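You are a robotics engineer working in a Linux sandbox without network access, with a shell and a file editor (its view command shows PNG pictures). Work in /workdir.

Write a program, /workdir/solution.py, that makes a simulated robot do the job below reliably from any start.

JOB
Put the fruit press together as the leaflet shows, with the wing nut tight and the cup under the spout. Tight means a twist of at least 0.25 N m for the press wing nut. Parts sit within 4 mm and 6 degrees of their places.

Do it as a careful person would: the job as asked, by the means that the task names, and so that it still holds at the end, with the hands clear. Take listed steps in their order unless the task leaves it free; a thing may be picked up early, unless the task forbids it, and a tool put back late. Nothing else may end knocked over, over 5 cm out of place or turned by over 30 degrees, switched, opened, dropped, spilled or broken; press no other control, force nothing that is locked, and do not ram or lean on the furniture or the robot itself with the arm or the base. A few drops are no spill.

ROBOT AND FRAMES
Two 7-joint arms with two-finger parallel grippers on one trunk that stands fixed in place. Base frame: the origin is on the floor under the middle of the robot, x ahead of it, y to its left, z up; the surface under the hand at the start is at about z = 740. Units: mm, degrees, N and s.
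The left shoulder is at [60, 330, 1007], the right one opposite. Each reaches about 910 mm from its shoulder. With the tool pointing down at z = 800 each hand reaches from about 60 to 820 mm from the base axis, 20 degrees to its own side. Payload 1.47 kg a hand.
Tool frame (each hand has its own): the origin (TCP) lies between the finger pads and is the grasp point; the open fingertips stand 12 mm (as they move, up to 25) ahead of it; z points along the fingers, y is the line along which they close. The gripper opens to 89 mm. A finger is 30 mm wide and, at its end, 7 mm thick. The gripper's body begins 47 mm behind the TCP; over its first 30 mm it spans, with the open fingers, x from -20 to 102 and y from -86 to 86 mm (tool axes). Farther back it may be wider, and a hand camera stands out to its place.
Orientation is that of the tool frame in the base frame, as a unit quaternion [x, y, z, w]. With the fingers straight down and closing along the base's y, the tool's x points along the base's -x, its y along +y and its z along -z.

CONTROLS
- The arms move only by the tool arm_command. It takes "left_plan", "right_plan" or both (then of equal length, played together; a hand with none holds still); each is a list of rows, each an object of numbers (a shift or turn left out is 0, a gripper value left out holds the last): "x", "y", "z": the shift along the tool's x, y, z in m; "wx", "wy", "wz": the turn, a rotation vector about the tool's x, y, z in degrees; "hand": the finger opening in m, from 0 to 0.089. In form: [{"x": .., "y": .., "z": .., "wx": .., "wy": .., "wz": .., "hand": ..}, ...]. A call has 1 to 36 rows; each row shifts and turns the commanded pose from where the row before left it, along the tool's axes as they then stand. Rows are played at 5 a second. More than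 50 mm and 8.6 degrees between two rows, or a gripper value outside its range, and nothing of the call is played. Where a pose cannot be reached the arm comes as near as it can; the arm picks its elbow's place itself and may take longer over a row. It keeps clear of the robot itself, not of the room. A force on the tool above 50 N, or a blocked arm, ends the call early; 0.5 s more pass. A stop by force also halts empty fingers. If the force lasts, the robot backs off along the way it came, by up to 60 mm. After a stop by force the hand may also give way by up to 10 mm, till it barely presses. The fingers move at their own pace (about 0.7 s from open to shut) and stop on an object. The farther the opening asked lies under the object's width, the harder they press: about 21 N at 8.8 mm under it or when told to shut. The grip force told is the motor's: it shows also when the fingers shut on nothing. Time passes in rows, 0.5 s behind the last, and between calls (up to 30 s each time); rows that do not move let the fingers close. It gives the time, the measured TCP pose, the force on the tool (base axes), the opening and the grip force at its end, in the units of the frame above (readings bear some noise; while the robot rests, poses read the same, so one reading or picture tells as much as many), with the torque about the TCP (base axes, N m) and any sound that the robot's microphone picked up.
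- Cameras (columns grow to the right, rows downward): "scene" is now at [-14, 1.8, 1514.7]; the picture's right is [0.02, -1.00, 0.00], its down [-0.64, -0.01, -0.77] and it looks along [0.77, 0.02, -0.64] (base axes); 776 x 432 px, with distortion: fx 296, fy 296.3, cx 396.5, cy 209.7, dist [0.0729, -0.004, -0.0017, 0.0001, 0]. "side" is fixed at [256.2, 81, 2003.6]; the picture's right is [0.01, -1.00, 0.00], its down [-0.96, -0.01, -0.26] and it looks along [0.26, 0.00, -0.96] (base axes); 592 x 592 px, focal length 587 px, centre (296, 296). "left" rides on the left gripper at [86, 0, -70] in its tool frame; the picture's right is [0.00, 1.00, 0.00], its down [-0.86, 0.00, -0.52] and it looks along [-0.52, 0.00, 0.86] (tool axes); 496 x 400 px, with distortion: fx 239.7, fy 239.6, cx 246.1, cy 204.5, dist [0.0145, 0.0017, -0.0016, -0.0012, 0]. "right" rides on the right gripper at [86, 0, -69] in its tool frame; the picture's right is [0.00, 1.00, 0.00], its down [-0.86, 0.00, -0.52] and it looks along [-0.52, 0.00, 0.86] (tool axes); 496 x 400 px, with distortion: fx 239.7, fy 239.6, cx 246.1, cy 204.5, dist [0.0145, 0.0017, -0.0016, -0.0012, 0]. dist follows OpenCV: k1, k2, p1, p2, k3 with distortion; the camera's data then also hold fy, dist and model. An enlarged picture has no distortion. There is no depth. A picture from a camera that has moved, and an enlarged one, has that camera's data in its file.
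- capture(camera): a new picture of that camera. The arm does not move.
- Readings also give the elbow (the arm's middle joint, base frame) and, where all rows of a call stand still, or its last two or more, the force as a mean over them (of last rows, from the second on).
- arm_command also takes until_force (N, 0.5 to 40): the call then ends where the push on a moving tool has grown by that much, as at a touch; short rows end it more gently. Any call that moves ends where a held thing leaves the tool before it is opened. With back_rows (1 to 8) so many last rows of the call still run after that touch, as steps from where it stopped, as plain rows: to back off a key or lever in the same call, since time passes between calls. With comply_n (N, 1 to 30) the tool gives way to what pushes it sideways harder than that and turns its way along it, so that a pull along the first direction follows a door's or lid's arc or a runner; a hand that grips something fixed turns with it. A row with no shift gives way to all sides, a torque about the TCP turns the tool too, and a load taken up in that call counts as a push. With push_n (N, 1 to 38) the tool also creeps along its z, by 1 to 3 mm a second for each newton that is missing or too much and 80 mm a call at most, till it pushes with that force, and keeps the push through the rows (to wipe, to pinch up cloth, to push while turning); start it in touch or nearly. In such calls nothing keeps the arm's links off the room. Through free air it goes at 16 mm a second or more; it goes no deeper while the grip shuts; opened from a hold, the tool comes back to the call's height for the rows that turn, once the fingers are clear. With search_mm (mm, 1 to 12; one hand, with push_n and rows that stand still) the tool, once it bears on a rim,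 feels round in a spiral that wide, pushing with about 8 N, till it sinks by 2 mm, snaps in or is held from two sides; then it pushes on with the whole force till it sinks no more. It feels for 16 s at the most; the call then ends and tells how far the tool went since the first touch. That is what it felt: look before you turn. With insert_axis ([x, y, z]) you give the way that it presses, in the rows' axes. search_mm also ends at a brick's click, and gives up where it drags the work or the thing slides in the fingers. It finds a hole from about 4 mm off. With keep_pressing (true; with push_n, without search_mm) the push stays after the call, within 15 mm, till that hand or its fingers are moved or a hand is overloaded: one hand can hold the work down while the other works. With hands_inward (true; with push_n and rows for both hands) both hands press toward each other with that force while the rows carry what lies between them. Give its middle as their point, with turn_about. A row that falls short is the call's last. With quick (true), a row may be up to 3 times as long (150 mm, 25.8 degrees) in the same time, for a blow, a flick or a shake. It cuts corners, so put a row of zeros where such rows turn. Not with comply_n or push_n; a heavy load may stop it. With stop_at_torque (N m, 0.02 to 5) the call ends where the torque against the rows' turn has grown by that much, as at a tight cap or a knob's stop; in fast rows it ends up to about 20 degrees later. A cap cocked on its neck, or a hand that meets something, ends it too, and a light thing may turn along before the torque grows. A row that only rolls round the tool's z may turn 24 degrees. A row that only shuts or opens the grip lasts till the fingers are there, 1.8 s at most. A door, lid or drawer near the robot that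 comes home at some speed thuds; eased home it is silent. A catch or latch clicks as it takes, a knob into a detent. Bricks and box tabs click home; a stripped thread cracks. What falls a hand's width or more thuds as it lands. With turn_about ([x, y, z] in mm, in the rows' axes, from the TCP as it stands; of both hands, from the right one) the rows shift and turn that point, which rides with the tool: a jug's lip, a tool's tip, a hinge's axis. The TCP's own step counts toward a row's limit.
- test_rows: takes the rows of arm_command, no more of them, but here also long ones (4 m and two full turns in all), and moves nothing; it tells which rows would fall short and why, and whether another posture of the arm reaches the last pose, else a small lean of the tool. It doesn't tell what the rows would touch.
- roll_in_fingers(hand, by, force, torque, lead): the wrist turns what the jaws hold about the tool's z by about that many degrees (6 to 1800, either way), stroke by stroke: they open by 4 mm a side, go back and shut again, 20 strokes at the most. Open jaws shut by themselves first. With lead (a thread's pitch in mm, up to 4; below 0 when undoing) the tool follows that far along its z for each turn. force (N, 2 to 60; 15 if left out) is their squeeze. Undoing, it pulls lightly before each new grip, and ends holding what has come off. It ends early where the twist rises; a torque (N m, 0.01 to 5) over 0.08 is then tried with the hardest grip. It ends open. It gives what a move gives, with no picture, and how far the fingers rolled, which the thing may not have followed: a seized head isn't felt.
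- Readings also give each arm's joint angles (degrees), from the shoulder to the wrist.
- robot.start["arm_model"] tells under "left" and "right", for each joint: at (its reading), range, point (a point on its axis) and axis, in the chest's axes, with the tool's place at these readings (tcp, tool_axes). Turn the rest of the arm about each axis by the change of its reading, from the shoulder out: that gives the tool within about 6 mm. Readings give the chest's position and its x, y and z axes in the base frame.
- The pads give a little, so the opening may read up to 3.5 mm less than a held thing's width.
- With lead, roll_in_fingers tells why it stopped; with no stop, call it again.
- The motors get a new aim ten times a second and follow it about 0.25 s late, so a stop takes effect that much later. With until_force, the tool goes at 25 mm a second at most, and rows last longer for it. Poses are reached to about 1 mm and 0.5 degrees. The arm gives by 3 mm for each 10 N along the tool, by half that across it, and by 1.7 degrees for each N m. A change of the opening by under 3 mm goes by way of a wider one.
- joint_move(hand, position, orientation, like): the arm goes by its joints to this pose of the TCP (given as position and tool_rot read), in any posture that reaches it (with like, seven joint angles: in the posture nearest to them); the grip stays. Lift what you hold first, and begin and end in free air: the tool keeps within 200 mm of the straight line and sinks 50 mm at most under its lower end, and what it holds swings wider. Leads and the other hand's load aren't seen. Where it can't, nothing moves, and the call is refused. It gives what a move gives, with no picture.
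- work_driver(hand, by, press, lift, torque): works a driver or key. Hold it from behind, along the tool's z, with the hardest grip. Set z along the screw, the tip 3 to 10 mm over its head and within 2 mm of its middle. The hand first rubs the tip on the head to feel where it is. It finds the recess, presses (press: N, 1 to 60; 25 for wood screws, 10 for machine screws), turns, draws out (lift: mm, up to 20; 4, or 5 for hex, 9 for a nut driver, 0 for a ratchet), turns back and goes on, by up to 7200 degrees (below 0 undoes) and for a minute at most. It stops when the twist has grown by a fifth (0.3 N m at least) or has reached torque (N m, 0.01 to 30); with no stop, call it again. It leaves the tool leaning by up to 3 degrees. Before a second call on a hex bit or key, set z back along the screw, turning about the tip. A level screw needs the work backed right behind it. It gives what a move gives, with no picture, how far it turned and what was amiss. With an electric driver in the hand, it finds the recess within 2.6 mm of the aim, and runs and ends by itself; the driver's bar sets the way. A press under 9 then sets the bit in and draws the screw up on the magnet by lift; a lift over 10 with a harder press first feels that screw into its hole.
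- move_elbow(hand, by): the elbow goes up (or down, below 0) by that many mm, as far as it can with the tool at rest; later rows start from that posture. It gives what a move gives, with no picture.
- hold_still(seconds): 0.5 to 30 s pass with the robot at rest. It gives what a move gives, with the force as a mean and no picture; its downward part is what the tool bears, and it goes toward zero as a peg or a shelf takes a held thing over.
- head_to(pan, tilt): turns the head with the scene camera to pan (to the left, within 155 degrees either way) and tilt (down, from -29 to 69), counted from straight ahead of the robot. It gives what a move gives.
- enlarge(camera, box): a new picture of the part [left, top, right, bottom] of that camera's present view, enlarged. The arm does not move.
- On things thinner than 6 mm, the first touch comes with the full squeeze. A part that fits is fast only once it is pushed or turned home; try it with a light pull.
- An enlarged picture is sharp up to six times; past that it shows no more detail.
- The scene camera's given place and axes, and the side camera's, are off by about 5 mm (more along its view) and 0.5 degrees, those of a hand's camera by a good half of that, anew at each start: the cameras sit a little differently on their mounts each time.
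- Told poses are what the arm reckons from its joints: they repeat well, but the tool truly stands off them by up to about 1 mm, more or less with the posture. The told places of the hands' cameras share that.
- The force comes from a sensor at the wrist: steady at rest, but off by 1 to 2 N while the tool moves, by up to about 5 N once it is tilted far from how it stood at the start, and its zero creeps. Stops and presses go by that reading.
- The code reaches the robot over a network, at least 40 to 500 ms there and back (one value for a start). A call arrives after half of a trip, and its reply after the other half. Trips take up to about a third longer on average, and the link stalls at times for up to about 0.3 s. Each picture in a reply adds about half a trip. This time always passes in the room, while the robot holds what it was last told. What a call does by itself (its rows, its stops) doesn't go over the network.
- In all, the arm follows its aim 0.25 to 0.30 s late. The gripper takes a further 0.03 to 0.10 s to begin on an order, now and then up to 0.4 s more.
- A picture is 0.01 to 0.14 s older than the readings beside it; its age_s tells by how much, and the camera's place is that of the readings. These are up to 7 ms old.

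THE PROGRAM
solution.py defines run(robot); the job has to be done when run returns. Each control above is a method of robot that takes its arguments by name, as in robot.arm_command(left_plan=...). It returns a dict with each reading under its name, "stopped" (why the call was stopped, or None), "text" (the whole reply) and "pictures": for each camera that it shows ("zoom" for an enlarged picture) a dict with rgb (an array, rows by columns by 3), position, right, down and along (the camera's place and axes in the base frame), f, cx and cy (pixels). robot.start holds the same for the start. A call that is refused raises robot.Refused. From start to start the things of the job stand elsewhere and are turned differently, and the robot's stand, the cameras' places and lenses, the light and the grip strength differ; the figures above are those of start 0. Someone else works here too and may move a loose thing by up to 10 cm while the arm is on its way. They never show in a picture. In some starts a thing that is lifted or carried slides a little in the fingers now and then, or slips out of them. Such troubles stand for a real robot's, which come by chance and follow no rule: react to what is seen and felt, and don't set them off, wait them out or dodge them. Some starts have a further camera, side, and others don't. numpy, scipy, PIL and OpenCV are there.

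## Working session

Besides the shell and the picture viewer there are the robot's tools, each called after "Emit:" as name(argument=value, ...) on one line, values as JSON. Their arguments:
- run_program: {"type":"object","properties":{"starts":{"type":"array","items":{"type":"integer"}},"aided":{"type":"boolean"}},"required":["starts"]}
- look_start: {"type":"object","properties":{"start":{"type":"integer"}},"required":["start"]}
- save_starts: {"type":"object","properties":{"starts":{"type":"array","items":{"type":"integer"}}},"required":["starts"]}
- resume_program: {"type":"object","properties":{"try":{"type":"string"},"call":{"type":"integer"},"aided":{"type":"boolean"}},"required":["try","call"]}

Start 0 reads:
time_s: 0.0
left_position: [234.6, 690.7, 1097.4]
left_tool_rot: [0.0, 1.0, 0.0, 0.001]
left_force: [0.0, 0.0, 0.0]
left_moment: [0.0, 0.0, 0.0]
left_grip_width: 88.8
left_gripper_force: 0.1
left_joint angles: [-36.5, -16.4, -23.2, 110.9, -6.3, 84.2, 121.7]
left_elbow: [18.1, 325.0, 1301.9]
right_position: [517.9, -4.2, 1018.8]
right_tool_rot: [0.001, 1.0, -0.001, 0.0]
right_force: [0.0, 0.0, 0.0]
right_moment: [0.0, 0.0, 0.0]
right_grip_width: 88.8
right_gripper_force: 0.0
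right_joint angles: [14.2, 18.3, 25.8, 86.9, -8.2, 76.6, -139.2]
right_elbow: [187.0, -274.0, 1270.0]
chest position: [0.0, -0.0, 1006.9]
chest axes: [[1.0, 0.0, 0.0], [0.0, 1.0, 0.0], [0.0, 0.0, 1.0]]
head pan, tilt: [1.2, 39.6]
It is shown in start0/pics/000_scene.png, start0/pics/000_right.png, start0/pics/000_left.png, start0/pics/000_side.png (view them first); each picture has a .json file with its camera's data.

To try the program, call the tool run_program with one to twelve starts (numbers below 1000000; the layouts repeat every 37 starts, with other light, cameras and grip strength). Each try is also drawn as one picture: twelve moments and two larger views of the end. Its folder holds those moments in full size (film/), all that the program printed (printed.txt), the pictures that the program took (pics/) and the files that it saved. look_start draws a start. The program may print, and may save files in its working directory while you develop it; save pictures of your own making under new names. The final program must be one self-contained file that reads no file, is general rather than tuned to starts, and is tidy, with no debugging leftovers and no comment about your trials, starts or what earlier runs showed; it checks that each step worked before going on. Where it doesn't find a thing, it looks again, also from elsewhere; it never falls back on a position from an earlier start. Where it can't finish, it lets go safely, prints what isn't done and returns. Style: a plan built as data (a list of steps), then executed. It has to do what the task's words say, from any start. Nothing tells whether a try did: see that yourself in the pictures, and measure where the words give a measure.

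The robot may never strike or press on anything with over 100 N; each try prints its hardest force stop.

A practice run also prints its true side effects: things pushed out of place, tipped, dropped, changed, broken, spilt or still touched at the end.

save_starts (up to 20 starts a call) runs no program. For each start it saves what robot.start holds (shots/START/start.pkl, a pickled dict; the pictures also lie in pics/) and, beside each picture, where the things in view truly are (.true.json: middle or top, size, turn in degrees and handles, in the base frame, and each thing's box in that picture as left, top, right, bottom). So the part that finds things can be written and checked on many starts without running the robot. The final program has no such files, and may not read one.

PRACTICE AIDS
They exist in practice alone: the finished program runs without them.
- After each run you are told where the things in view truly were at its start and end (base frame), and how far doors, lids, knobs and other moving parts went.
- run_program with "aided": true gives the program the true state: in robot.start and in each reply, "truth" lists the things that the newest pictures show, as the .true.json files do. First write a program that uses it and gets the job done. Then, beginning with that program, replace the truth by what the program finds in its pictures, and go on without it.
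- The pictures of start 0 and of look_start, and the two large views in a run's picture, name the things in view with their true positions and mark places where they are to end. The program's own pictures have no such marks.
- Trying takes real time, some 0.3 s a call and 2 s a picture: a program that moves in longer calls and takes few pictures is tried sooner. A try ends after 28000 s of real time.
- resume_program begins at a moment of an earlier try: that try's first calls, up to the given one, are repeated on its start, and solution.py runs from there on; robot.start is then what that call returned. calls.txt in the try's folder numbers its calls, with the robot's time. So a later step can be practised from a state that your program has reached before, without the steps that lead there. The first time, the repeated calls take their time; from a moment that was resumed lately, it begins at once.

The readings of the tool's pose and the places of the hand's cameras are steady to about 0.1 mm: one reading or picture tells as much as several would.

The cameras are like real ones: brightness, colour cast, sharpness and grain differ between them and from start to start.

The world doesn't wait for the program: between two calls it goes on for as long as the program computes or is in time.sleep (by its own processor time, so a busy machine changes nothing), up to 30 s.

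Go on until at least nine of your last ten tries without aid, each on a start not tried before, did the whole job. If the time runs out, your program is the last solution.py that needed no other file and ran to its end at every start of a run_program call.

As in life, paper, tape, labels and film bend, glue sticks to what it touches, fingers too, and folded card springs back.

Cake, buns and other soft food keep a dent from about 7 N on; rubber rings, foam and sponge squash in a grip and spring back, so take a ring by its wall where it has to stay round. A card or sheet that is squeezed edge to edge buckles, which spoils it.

```bash
cd /workdir; ls -laR . | head -60; for f in start0/pics/*.json; do echo $f; cat $f; echo; done; nproc; free -g; python3 -c "import cv2, scipy, numpy; print(cv2.__version__, scipy.__version__, numpy.__version__)"
```

```text
.:
total 16
drwxr-xr-x  4 agent agent 4096 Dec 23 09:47 .
drwxr-xr-x 22 root  root  4096 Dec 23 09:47 ..
drwxr-xr-x  2 agent agent 4096 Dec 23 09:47 pics
drwxr-xr-x  3 agent agent 4096 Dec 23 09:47 start0

./pics:
total 8
drwxr-xr-x 2 agent agent 4096 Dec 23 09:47 .
drwxr-xr-x 4 agent agent 4096 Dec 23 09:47 ..

./start0:
total 12
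drwxr-xr-x 3 agent agent 4096 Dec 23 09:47 .
drwxr-xr-x 4 agent agent 4096 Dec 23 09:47 ..
drwxr-xr-x 2 agent agent 4096 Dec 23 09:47 pics

./start0/pics:
total 1604
drwxr-xr-x 2 agent agent   4096 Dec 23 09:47 .
drwxr-xr-x 3 agent agent   4096 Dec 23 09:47 ..
-rw-r--r-- 1 agent agent    270 Jan  1  1970 000_left.json
-rw-r--r-- 1 agent agent 246759 Jan  1  1970 000_left.png
-rw-r--r-- 1 agent agent    273 Jan  1  1970 000_right.json
-rw-r--r-- 1 agent agent 292354 Jan  1  1970 000_right.png
-rw-r--r-- 1 agent agent    271 Jan  1  1970 000_scene.json
-rw-r--r-- 1 agent agent 534752 Jan  1  1970 000_scene.png
-rw-r--r-- 1 agent agent    195 Jan  1  1970 000_side.json
-rw-r--r-- 1 agent agent 534098 Jan  1  1970 000_side.png
start0/pics/000_left.json
{"position": [148.8, 690.1, 1167.4], "right": [0.0008, 1.0, 0.0], "down": [0.8552, -0.0007, 0.5184], "along": [0.5184, -0.0005, -0.8552], "f": 239.7, "cx": 246.1, "cy": 204.5, "fy": 239.6, "dist": [0.0145, 0.0017, -0.0016, -0.0012, 0], "model": "radial", "age_s": 0.029}
start0/pics/000_right.json
{"position": [432.5, -3.3, 1086.6], "right": [0.0019, 1.0, -0.0013], "down": [0.8556, -0.0009, 0.5175], "along": [0.5175, -0.0021, -0.8556], "f": 239.7, "cx": 246.1, "cy": 204.5, "fy": 239.6, "dist": [0.0145, 0.0017, -0.0016, -0.0012, 0], "model": "radial", "age_s": 0.021}
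start0/pics/000_scene.json
{"position": [-14.0, 1.8, 1514.7], "right": [0.0205, -0.9998, 0.0], "down": [-0.6367, -0.0131, -0.771], "along": [0.7708, 0.0158, -0.6368], "f": 296.0, "cx": 396.5, "cy": 209.7, "fy": 296.3, "dist": [0.0729, -0.004, -0.0017, 0.0001, 0], "model": "radial", "age_s": 0.028}
start0/pics/000_side.json
{"position": [256.2, 81.0, 2003.6], "right": [0.0132, -0.9999, 0.0], "down": [-0.9645, -0.0127, -0.2637], "along": [0.2637, 0.0035, -0.9646], "f": 587.0, "cx": 296.0, "cy": 296.0, "age_s": 0.082}
2
               total        used        free      shared  buff/cache   available
Mem:               3           0           3           0           0           3
Swap:              0           0           0
4.12.0 1.16.1 2.3.5
```

View /workdir/start0/pics/000_scene.png

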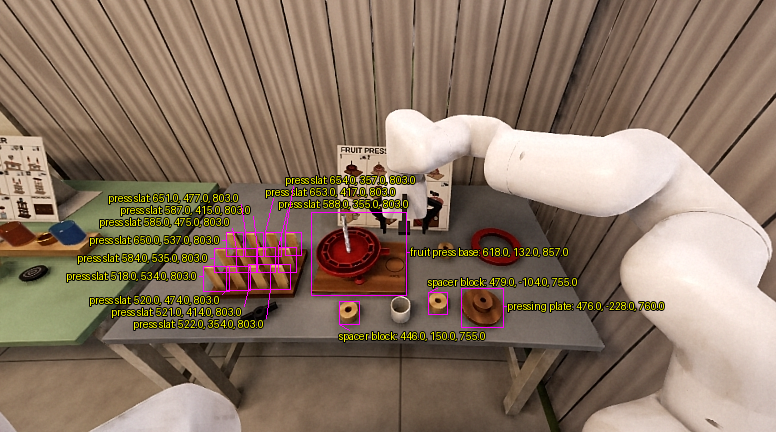

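View /workdir/start0/pics/000_right.png

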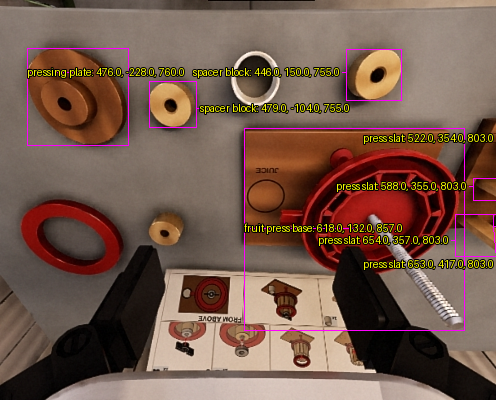

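View /workdir/start0/pics/000_left.png

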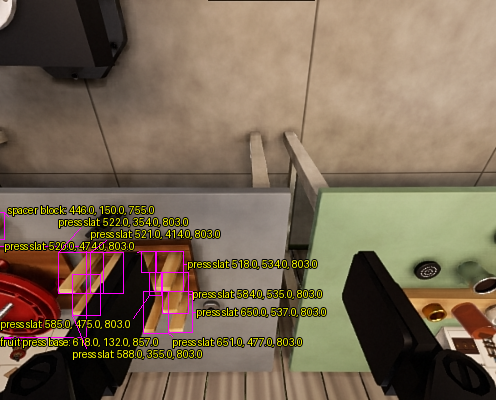

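View /workdir/start0/pics/000_side.png

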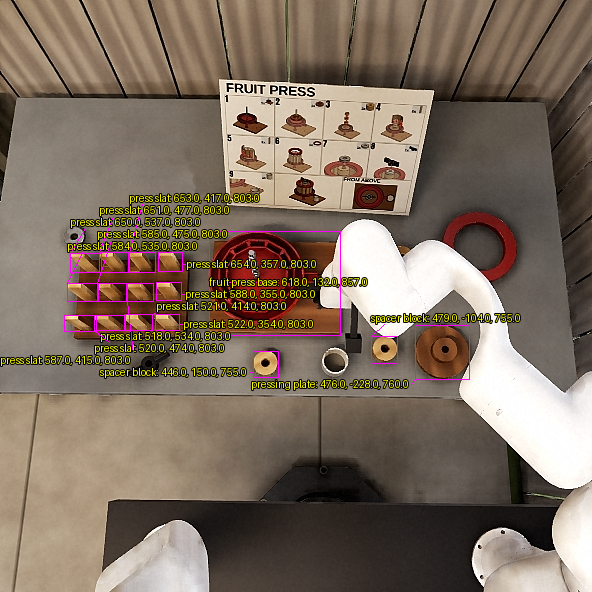

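Emit:
save_starts(starts=[0,1,2,3,4,5,6,7,8,9,10,11,12,13,14,15,16,17,18,19])

```text
shots/0: start.pkl, pics/000_scene.true.json, pics/000_right.true.json, pics/000_left.true.json, pics/000_side.true.json
shots/1: start.pkl, pics/000_scene.true.json, pics/000_right.true.json, pics/000_left.true.json, pics/000_side.true.json
shots/2: start.pkl, pics/000_scene.true.json, pics/000_right.true.json, pics/000_left.true.json, pics/000_side.true.json
shots/3: start.pkl, pics/000_scene.true.json, pics/000_right.true.json, pics/000_left.true.json, pics/000_side.true.json
shots/4: start.pkl, pics/000_scene.true.json, pics/000_right.true.json, pics/000_left.true.json, pics/000_side.true.json
shots/5: start.pkl, pics/000_scene.true.json, pics/000_right.true.json, pics/000_left.true.json, pics/000_side.true.json
shots/6: start.pkl, pics/000_scene.true.json, pics/000_right.true.json, pics/000_left.true.json, pics/000_side.true.json
shots/7: start.pkl, pics/000_scene.true.json, pics/000_right.true.json, pics/000_left.true.json, pics/000_side.true.json
shots/8: start.pkl, pics/000_scene.true.json, pics/000_right.true.json, pics/000_left.true.json, pics/000_side.true.json
shots/9: start.pkl, pics/000_scene.true.json, pics/000_right.true.json, pics/000_left.true.json, pics/000_side.true.json
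shots/10: start.pkl, pics/000_scene.true.json, pics/000_right.true.json, pics/000_left.true.json, pics/000_side.true.json
shots/11: start.pkl, pics/000_scene.true.json, pics/000_right.true.json, pics/000_left.true.json, pics/000_side.true.json
shots/12: start.pkl, pics/000_scene.true.json, pics/000_right.true.json, pics/000_left.true.json, pics/000_side.true.json
shots/13: start.pkl, pics/000_scene.true.json, pics/000_right.true.json, pics/000_left.true.json, pics/000_side.true.json
shots/14: start.pkl, pics/000_scene.true.json, pics/000_right.true.json, pics/000_left.true.json, pics/000_side.true.json
shots/15: start.pkl, pics/000_scene.true.json, pics/000_right.true.json, pics/000_left.true.json, pics/000_side.true.json
shots/16: start.pkl, pics/000_scene.true.json, pics/000_right.true.json, pics/000_left.true.json, pics/000_side.true.json
shots/17: start.pkl, pics/000_scene.true.json, pics/000_right.true.json, pics/000_left.true.json, pics/000_side.true.json
shots/18: start.pkl, pics/000_scene.true.json, pics/000_right.true.json, pics/000_left.true.json, pics/000_side.true.json
shots/19: start.pkl, pics/000_scene.true.json, pics/000_right.true.json, pics/000_left.true.json, pics/000_side.true.json
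```

```bash
cd /workdir; cat > solution.py <<'EOF'
import cv2, pickle
def save(n, p):
    cv2.imwrite(n + ".png", p["rgb"][:, :, ::-1])
def run(robot):
    print(robot.start.keys())
    print(robot.start["text"])
    print(robot.start["arm_model"])
    print(robot.start.get("truth"))
    r = robot.arm_command(right_plan=[{"y": -0.04}] * 8)
    print(r["text"])
    print(r.keys(), r["pictures"].keys())
    for i, b in enumerate([[215, 75, 330, 150], [325, 75, 440, 150], [215, 140, 330, 215], [325, 140, 440, 215]]):
        r = robot.enlarge(camera="side", box=b)
        save("z%d" % i, r["pictures"]["zoom"])
    print(r["text"])
    r = robot.enlarge(camera="scene", box=[330, 135, 460, 240])
    save("z5", r["pictures"]["zoom"])
    print({k: v for k, v in r["pictures"]["zoom"].items() if k != "rgb"})
EOF
```

```text
(no output)
```

Emit:
run_program(starts=[0], aided=true)

```text
start 0: the program ran to its end; ended at 4 s after 6 calls; force stops 0; side effects: none; picture: runs/002_start0/film.png
truly, at the start (base frame, mm): fruit press base middle [618.0, 132.0, 857.0], turned -90.0 degrees; press slat middle [518.0, 534.0, 803.0], turned -89.0 degrees; press slat middle [520.0, 474.0, 803.0], turned -89.0 degrees; press slat middle [521.0, 414.0, 803.0], turned -89.0 degrees; press slat middle [522.0, 354.0, 803.0], turned -89.0 degrees; press slat middle [584.0, 535.0, 803.0], turned -89.0 degrees; press slat middle [585.0, 475.0, 803.0], turned -89.0 degrees; press slat middle [587.0, 415.0, 803.0], turned -89.0 degrees; press slat middle [588.0, 355.0, 803.0], turned -89.0 degrees; press slat middle [650.0, 537.0, 803.0], turned -89.0 degrees; press slat middle [651.0, 477.0, 803.0], turned -89.0 degrees; press slat middle [653.0, 417.0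, 803.0], turned -89.0 degrees; press slat middle [654.0, 357.0, 803.0], turned -89.0 degrees; pressing plate middle [476.0, -228.0, 760.0], turned -169.0 degrees; spacer block middle [479.0, -104.0, 755.0], turned 136.0 degrees; spacer block middle [446.0, 150.0, 755.0], turned 164.0 degrees
truly, at the end (base frame, mm): fruit press base middle [618.0, 132.0, 857.0], turned -90.0 degrees; press slat middle [518.0, 534.0, 803.0], turned -89.0 degrees; press slat middle [520.0, 474.0, 803.0], turned -89.0 degrees; press slat middle [521.0, 414.0, 803.0], turned -89.0 degrees; press slat middle [522.0, 354.0, 803.0], turned -89.0 degrees; press slat middle [584.0, 535.0, 803.0], turned -89.0 degrees; press slat middle [585.0, 475.0, 803.0], turned -89.0 degrees; press slat middle [587.0, 415.0, 803.0], turned -89.0 degrees; press slat middle [588.0, 355.0, 803.0], turned -89.0 degrees; press slat middle [650.0, 537.0, 803.0], turned -89.0 degrees; press slat middle [651.0, 477.0, 803.0], turned -89.0 degrees; press slat middle [653.0, 417.0, 803.0], turned -89.0 degrees; press slat middle [654.0, 357.0, 803.0], turned -89.0 degrees; pressing plate middle [476.0, -228.0, 760.0], turned -169.0 degrees; spacer block middle [479.0, -104.0, 755.0], turned 136.0 degrees; spacer block middle [446.0, 150.0, 755.0], turned 164.0 degrees
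: [650.0, 537.0, 803.0], 'size': [29.0, 10.0, 115.0], 'yaw': -89.0, 'tilt': 0, 'foot_top_z': [746.0, 861.0]}, {'name': 'press slat', 'centre': [651.0, 477.0, 803.0], 'size': [29.0, 10.0, 115.0], 'yaw': -89.0, 'tilt': 0, 'foot_top_z': [746.0, 861.0]}, {'name': 'press slat', 'centre': [653.0, 417.0, 803.0], 'size': [29.0, 10.0, 115.0], 'yaw': -89.0, 'tilt': 0, 'foot_top_z': [746.0, 861.0]}, {'name': 'press slat', 'centre': [654.0, 357.0, 803.0], 'size': [29.0, 10.0, 115.0], 'yaw': -89.0, 'tilt': 0, 'foot_top_z': [746.0, 861.0]}, {'name': 'pressing plate', 'centre': [476.0, -228.0, 760.0], 'size': [114.0, 114.0, 40.0], 'yaw': -169.0, 'tilt': 0, 'foot_top_z': [740.0, 780.0]}, {'name': 'spacer block', 'centre': [479.0, -104.0, 755.0], 'size': [52.0, 52.0, 30.0], 'yaw': 136.0, 'tilt': 0, 'foot_top_z': [740.0, 770.0]}, {'name': 'spacer block', 'centre': [446.0, 150.0, 755.0], 'size': [52.0, 52.0, 30.0], 'yaw': 164.0, 'tilt': 0, 'foot_top_z': [740.0, 770.0]}]
time_s: 2.7
left_position: [234.5, 690.8, 1097.2]
left_tool_rot: [0.0, 1.0, -0.001, 0.001]
left_force: [-0.1, 0.2, 0.0]
left_moment: [-0.03, -0.02, 0.0]
left_grip_width: 88.8
left_gripper_force: 0.0
left_joint angles: [-36.6, -16.3, -23.2, 110.9, -6.3, 84.2, 121.7]
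left_elbow: [19.1, 324.9, 1301.9]
right_position: [517.6, -323.5, 1018.6]
right_tool_rot: [0.0, 1.0, 0.0, 0.0]
right_force: [-0.3, 0.0, -0.3]
right_moment: [0.01, -0.04, -0.01]
right_grip_width: 88.8
right_gripper_force: 0.1
right_joint angles: [51.6, -6.0, -48.7, 112.7, -4.8, 71.3, -175.4]
right_elbow: [93.2, -352.0, 1301.9]
right joints allow a turn about the tool's z of: [350.0, 0.0]
chest position: [0.0, 0.1, 1006.9]
chest axes: [[1.0, 0.0, 0.0], [0.0, 1.0, -0.0001], [0.0, 0.0001, 1.0]]
head pan, tilt: [1.2, 39.6]
dict_keys(['stopped', 'text', 'time_s', 'left_position', 'left_tool_rot', 'left_force', 'left_moment', 'left_grip_width', 'left_gripper_force', 'left_joint angles', 'left_elbow', 'right_position', 'right_tool_rot', 'right_force', 'right_moment', 'right_grip_width', 'right_gripper_force', 'right_joint angles', 'right_elbow', "right joints allow a turn about the tool's z of", 'chest position', 'chest axes', 'head pan, tilt', 'truth', 'pictures']) dict_keys([])
5.15 times; it has an f, cx and cy of its own
{'position': array([ -14. ,    1.8, 1514.7]), 'right': array([ 0.0205, -0.9998,  0.    ]), 'down': array([-0.6367, -0.0131, -0.771 ]), 'along': array([ 0.7708,  0.0158, -0.6368]), 'f': 1235.5, 'cx': 394.1, 'cy': 309.6, 'age_s': 0.046}
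```

```bash
cd /workdir; ls -R runs | head -40; cat runs/002_start0/printed.txt | head -60 | cut -c1-3000; cat shots/0/pics/000_scene.true.json | head -c 3000; cat runs/002_start0/calls.txt
```

```text
runs:
002_start0

runs/002_start0:
calls.txt
film
film.png
pics
printed.txt
solution.py
z0.png
z1.png
z2.png
z3.png
z5.png

runs/002_start0/film:
00_0s.png
01_0s.png
02_0s.png
03_0s.png
04_0s.png
05_0s.png
06_4s.png
07_4s.png
08_4s.png
09_4s.png
10_4s.png
11_4s.png

runs/002_start0/pics:
000_left.json
000_left.png
000_right.json
000_right.png
000_scene.json
000_scene.png
000_side.json
000_side.png
002_zoom.json
dict_keys(['stopped', 'text', 'time_s', 'left_position', 'left_tool_rot', 'left_force', 'left_moment', 'left_grip_width', 'left_gripper_force', 'left_joint angles', 'left_elbow', 'right_position', 'right_tool_rot', 'right_force', 'right_moment', 'right_grip_width', 'right_gripper_force', 'right_joint angles', 'right_elbow', 'chest position', 'chest axes', 'head pan, tilt', 'truth', 'pictures', 'arm_model'])
time_s: 0.0
left_position: [234.6, 690.7, 1097.4]
left_tool_rot: [0.0, 1.0, 0.0, 0.001]
left_force: [0.0, 0.0, 0.0]
left_moment: [0.0, 0.0, 0.0]
left_grip_width: 88.8
left_gripper_force: 0.1
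left_joint angles: [-36.5, -16.4, -23.2, 110.9, -6.3, 84.2, 121.7]
left_elbow: [18.1, 325.0, 1301.9]
right_position: [517.9, -4.2, 1018.8]
right_tool_rot: [0.001, 1.0, -0.001, 0.0]
right_force: [0.0, 0.0, 0.0]
right_moment: [0.0, 0.0, 0.0]
right_grip_width: 88.8
right_gripper_force: 0.0
right_joint angles: [14.2, 18.3, 25.8, 86.9, -8.2, 76.6, -139.2]
right_elbow: [187.0, -274.0, 1270.0]
chest position: [0.0, -0.0, 1006.9]
chest axes: [[1.0, 0.0, 0.0], [0.0, 1.0, 0.0], [0.0, 0.0, 1.0]]
head pan, tilt: [1.2, 39.6]
{'left': {'at': [-36.55, -16.38, -23.22, 110.92, -6.33, 84.2, 121.73], 'range': [[-175.0, 175.0], [-116.0, 118.0], [-175.0, 175.0], [-3.0, 181.0], [-175.0, 175.0], [-95.0, 178.0], [-175.0, 175.0]], 'point': [[60.0, 330.0, 0.0], [60.0, 330.0, 0.0], [-6.4, 280.8, 281.1], [18.5, 325.0, 294.7], [194.4, 626.0, 336.9], [194.4, 626.0, 336.9], [234.5, 690.6, 240.0]], 'axis': [[0.0, 0.0, -1.0], [-0.5955, 0.8034, 0.0], [0.2265, 0.1679, -0.9594], [-0.8512, 0.513, -0.1112], [-0.5232, -0.8463, 0.1005], [-0.8507, 0.5257, -0.0014], [-0.0015, 0.0003, 1.0]], 'slides': [False, False, False, False, False, False, False], 'tcp': [234.7, 690.6, 90.2], 'tool_axes': [[-1.0, -0.0003, -0.0015], [-0.0003, 1.0, -0.0003], [0.0015, -0.0003, -1.0]]}, 'right': {'at': [14.18, 18.35, 25.83, 86.92, -8.2, 76.63, -139.18], 'range': [[-175.0, 175.0], [-116.0, 118.0], [-175.0, 175.0], [-3.0, 181.0], [-175.0, 175.0], [-95.0, 178.0], [-175.0, 175.0]], 'point': [[60.0, -330.0, 0.0], [60.0, -330.0, 0.0], [149.4, -307.4, 278.1], [187.3, -274.2, 263.2], [460.3, -53.4, 258.4], [460.3, -53.4, 258.4], [517.9, -4.0, 161.4]], 'axis': [[0.0, 0.0, 1.0], [-0.245, 0.9695, 0.0], [0.3052, 0.0771, 0.9492], [-0.6215, 0.7713, 0.1372], [0.7369, 0.635, -0.2319], [-0.6531, 0.7573, -0.0016], [0.0005, -0.0017, -1.0]], 'slides':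 [False, False, False, False, False, False, False], 'tcp': [518.0, -4.2, 11.6], 'tool_axes': [[-1.0, 0.0009, -0.0005], [0.0009, 1.0, -0.0017], [0.0005, -0.0017, -1.0]]}}
[{'name': 'fruit press base', 'centre': [618.0, 132.0, 857.0], 'size': [285.0, 210.0, 235.0], 'yaw': -90.0, 'tilt': 0, 'foot_top_z': [740.0, 975.0]}, {'name': 'press slat', 'centre': [518.0, 534.0, 803.0], 'size': [29.0, 10.0, 115.0], 'yaw': -89.0, 'tilt': 0, 'foot_top_z': [746.0, 861.0]}, {'name': 'press slat', 'centre': [520.0, 474.0, 803.0], 'size': [29.0, 10.0, 115.0], 'yaw': -89.0, 'tilt': 0, 'foot_top_z': [746.0, 861.0]}, {'name': 'press slat', 'centre': [521.0, 414.0, 803.0], 'size': [29.0, 10.0, 115.0], 'yaw': -89.0, 'tilt': 0, 'foot_top_z': [746.0, 861.0]}, {'name': 'press slat', 'centre': [522.0, 354.0, 803.0], 'size': [29.0, 10.0, 115.0], 'yaw': -89.0, 'tilt': 0, 'foot_top_z': [746.0, 861.0]}, {'name': 'press slat', 'centre': [584.0, 535.0, 803.0], 'size': [29.0, 10.0, 115.0], 'yaw': -89.0, 'tilt': 0, 'foot_top_z': [746.0, 861.0]}, {'name': 'press slat', 'centre': [585.0, 475.0, 803.0], 'size': [29.0, 10.0, 115.0], 'yaw': -89.0, 'tilt': 0, 'foot_top_z': [746.0, 861.0]}, {'name': 'press slat', 'centre': [587.0, 415.0, 803.0], 'size': [29.0, 10.0, 115.0], 'yaw': -89.0, 'tilt': 0, 'foot_top_z': [746.0, 861.0]}, {'name': 'press slat', 'centre': [588.0, 355.0, 803.0], 'size': [29.0, 10.0, 115.0], 'yaw': -89.0, 'tilt': 0, 'foot_top_z': [746.0, 861.0]}, {'name': 'press slat', 'centre': [650.0, 537.0, 803.0], 'size': [29.0, 10.0, 115.0], 'yaw': -89.0, 'tilt': 0, 'foot_top_z': [746.0, 861.0]}, {'name': 'press slat', 'centre': [651.0, 477.0, 803.0], 'size': [29.0, 10.0, 115.0], 'yaw': -89.0, 'tilt': 0, 'foot_top_z': [746.0, 861.0]}, {'name': 'press slat', 'centre': [653.0, 417.0, 803.0], 'size': [29.0,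 10.0, 115.0], 'yaw': -89.0, 'tilt': 0, 'foot_top_z': [746.0, 861.0]}, {'name': 'press slat', 'centre': [654.0, 357.0, 803.0], 'size': [29.0, 10.0, 115.0], 'yaw': -89.0, 'tilt': 0, 'foot_top_z': [746.0, 861.0]}, {'name': 'pressing plate', 'centre': [476.0, -228.0, 760.0], 'size': [114.0, 114.0, 40.0], 'yaw': -169.0, 'tilt': 0, 'foot_top_z': [740.0, 780.0]}, {'name': 'spacer block', 'centre': [479.0, -104.0, 755.0], 'size': [52.0, 52.0, 30.0], 'yaw': 136.0, 'tilt': 0, 'foot_top_z': [740.0, 770.0]}, {'name': 'spacer block', 'centre': [446.0, 150.0, 755.0], 'size': [52.0, 52.0, 30.0], 'yaw': 164.0, 'tilt': 0, 'foot_top_z': [740.0, 770.0]}]
time_s: 2.7
left_position: [234.5, 690.8, 1097.2]
left_tool_rot: [0.0, 1.0, -0.001, 0.001]
left_force: [-0.1, 0.2, 0.0]
left_moment: [-0.03, -0.02, 0.0]
left_grip_width: 88.8
left_gripper_force: 0.0
left_joint angles: [-36.6, -16.3, -23.2, 110.9, -6.3, 84.2, 121.7]
left_elbow: [19.1, 324.9, 1301.9]
right_position: [517.6, -323.5, 1018.6]
right_tool_rot: [0.0, 1.0, 0.0, 0.0]
right_force: [-0.3, 0.0, -0.3]
right_moment: [0.01, -0.04, -0.01]
right_grip_width: 88.8
right_gripper_force: 0.1
right_joint angles: [51.6, -6.0, -48.7, 112.7, -4.8, 71.3, -175.4]
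right_elbow: [93.2, -352.0, 1301.9]
right joints allow a turn about the tool's z of: [350.0, 0.0]
chest position: [0.0, 0.1, 1006.9]
chest axes: [[1.0, 0.0, 0.0], [0.0, 1.0, -0.0001], [0.0, 0.0001, 1.0]]
head pan, tilt: [1.2, 39.6]
dict_keys(['stopped', 'text', 'time_s', 'left_position', 'left_tool_rot', 'left_force', 'left_moment', 'left_grip_width', 'left_gripper_force', 'left_joint angles', 'left_elbow', 'right_position', 'right_tool_rot', 'right_force', 'right_moment', 'right_grip_width', 'right_gripper_force', 'right_joint angles', 'right_elbow', "right joints allow a turn about the tool's z of", 'chest position', 'chest axes', 'head pan, tilt', 'truth', 'pictures']) dict_keys([])
5.15 times; it has an f, cx and cy of its own
{'position': array([ -14. ,    1.8, 1514.7]), 'right': array([ 0.0205, -0.9998,  0.    ]), 'down': array([-0.6367, -0.0131, -0.771 ]), 'along': array([ 0.7708,  0.0158, -0.6368]), 'f': 1235.5, 'cx': 394.1, 'cy': 309.6, 'age_s': 0.046}
{"time_s": 0.0, "things": [{"name": "fruit press base", "centre": [618.0, 132.0, 857.0], "size": [285.0, 210.0, 235.0], "yaw": -90.0, "tilt": 0, "foot_top_z": [740.0, 975.0], "box": [311, 212, 406, 295]}, {"name": "press slat", "centre": [518.0, 534.0, 803.0], "size": [29.0, 10.0, 115.0], "yaw": -89.0, "tilt": 0, "foot_top_z": [746.0, 861.0], "box": [203, 266, 229, 291]}, {"name": "press slat", "centre": [520.0, 474.0, 803.0], "size": [29.0, 10.0, 115.0], "yaw": -89.0, "tilt": 0, "foot_top_z": [746.0, 861.0], "box": [226, 266, 250, 290]}, {"name": "press slat", "centre": [521.0, 414.0, 803.0], "size": [29.0, 10.0, 115.0], "yaw": -89.0, "tilt": 0, "foot_top_z": [746.0, 861.0], "box": [248, 264, 270, 289]}, {"name": "press slat", "centre": [522.0, 354.0, 803.0], "size": [29.0, 10.0, 115.0], "yaw": -89.0, "tilt": 0,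 "foot_top_z": [746.0, 861.0], "box": [270, 264, 290, 289]}, {"name": "press slat", "centre": [584.0, 535.0, 803.0], "size": [29.0, 10.0, 115.0], "yaw": -89.0, "tilt": 0, "foot_top_z": [746.0, 861.0], "box": [214, 248, 236, 272]}, {"name": "press slat", "centre": [585.0, 475.0, 803.0], "size": [29.0, 10.0, 115.0], "yaw": -89.0, "tilt": 0, "foot_top_z": [746.0, 861.0], "box": [236, 248, 256, 272]}, {"name": "press slat", "centre": [587.0, 415.0, 803.0], "size": [29.0, 10.0, 115.0], "yaw": -89.0, "tilt": 0, "foot_top_z": [746.0, 861.0], "box": [257, 247, 275, 272]}, {"name": "press slat", "centre": [588.0, 355.0, 803.0], "size": [29.0, 10.0, 115.0], "yaw": -89.0, "tilt": 0, "foot_top_z": [746.0, 861.0], "box": [278, 247, 296, 272]}, {"name": "press slat", "centre": [650.0, 537.0, 803.0], "size": [29.0, 10.0, 115.0], "yaw": -89.0, "tilt": 0, "foot_top_z": [746.0, 861.0], "box": [226, 232, 243, 256]}, {"name": "press slat", "centre": [651.0, 477.0, 803.0], "size": [29.0, 10.0, 115.0], "yaw": -89.0, "tilt": 0, "foot_top_z": [746.0, 861.0], "box": [245, 232, 263, 256]}, {"name": "press slat", "centre": [653.0, 417.0, 803.0], "size": [29.0, 10.0, 115.0], "yaw": -89.0, "tilt": 0, "foot_top_z": [746.0, 861.0], "box": [265, 232, 281, 256]}, {"name": "press slat", "centre": [654.0, 357.0, 803.0], "size": [29.0, 10.0, 115.0], "yaw": -89.0, "tilt": 0, "foot_top_z": [746.0, 861.0], "box": [285, 232, 301, 255]}, {"name": "pressing plate", "centre": [476.0, -228.0, 760.0], "size": [114.0, 114.0, 40.0], "yaw": -169.0, "tilt": 0, "foot_top_z": [740.0, 780.0], "box": [461, 288, 503, 327]}, {"name": "spacer block", "centre": [479.0, -104.0, 755.0], "size": [52.0, 52.0, 30.0], "yaw": 136.0, "tilt": 0, "foot_top_z": [740.0, 770.0], "box": [428, 292, 447, 314]}, {"name": "spacer block", "centre":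 [446.0, 150.0, 755.0], "size": [52.0, 52.0, 30.0], "yaw": 164.0, "tilt": 0, "foot_top_z": [740.0, 770.0], "box": [339, 301, 359, 324]}]}1 2.7 s arm_command
2 2.8 s enlarge
3 3.1 s enlarge
4 3.3 s enlarge
5 3.5 s enlarge
6 3.8 s enlarge
```

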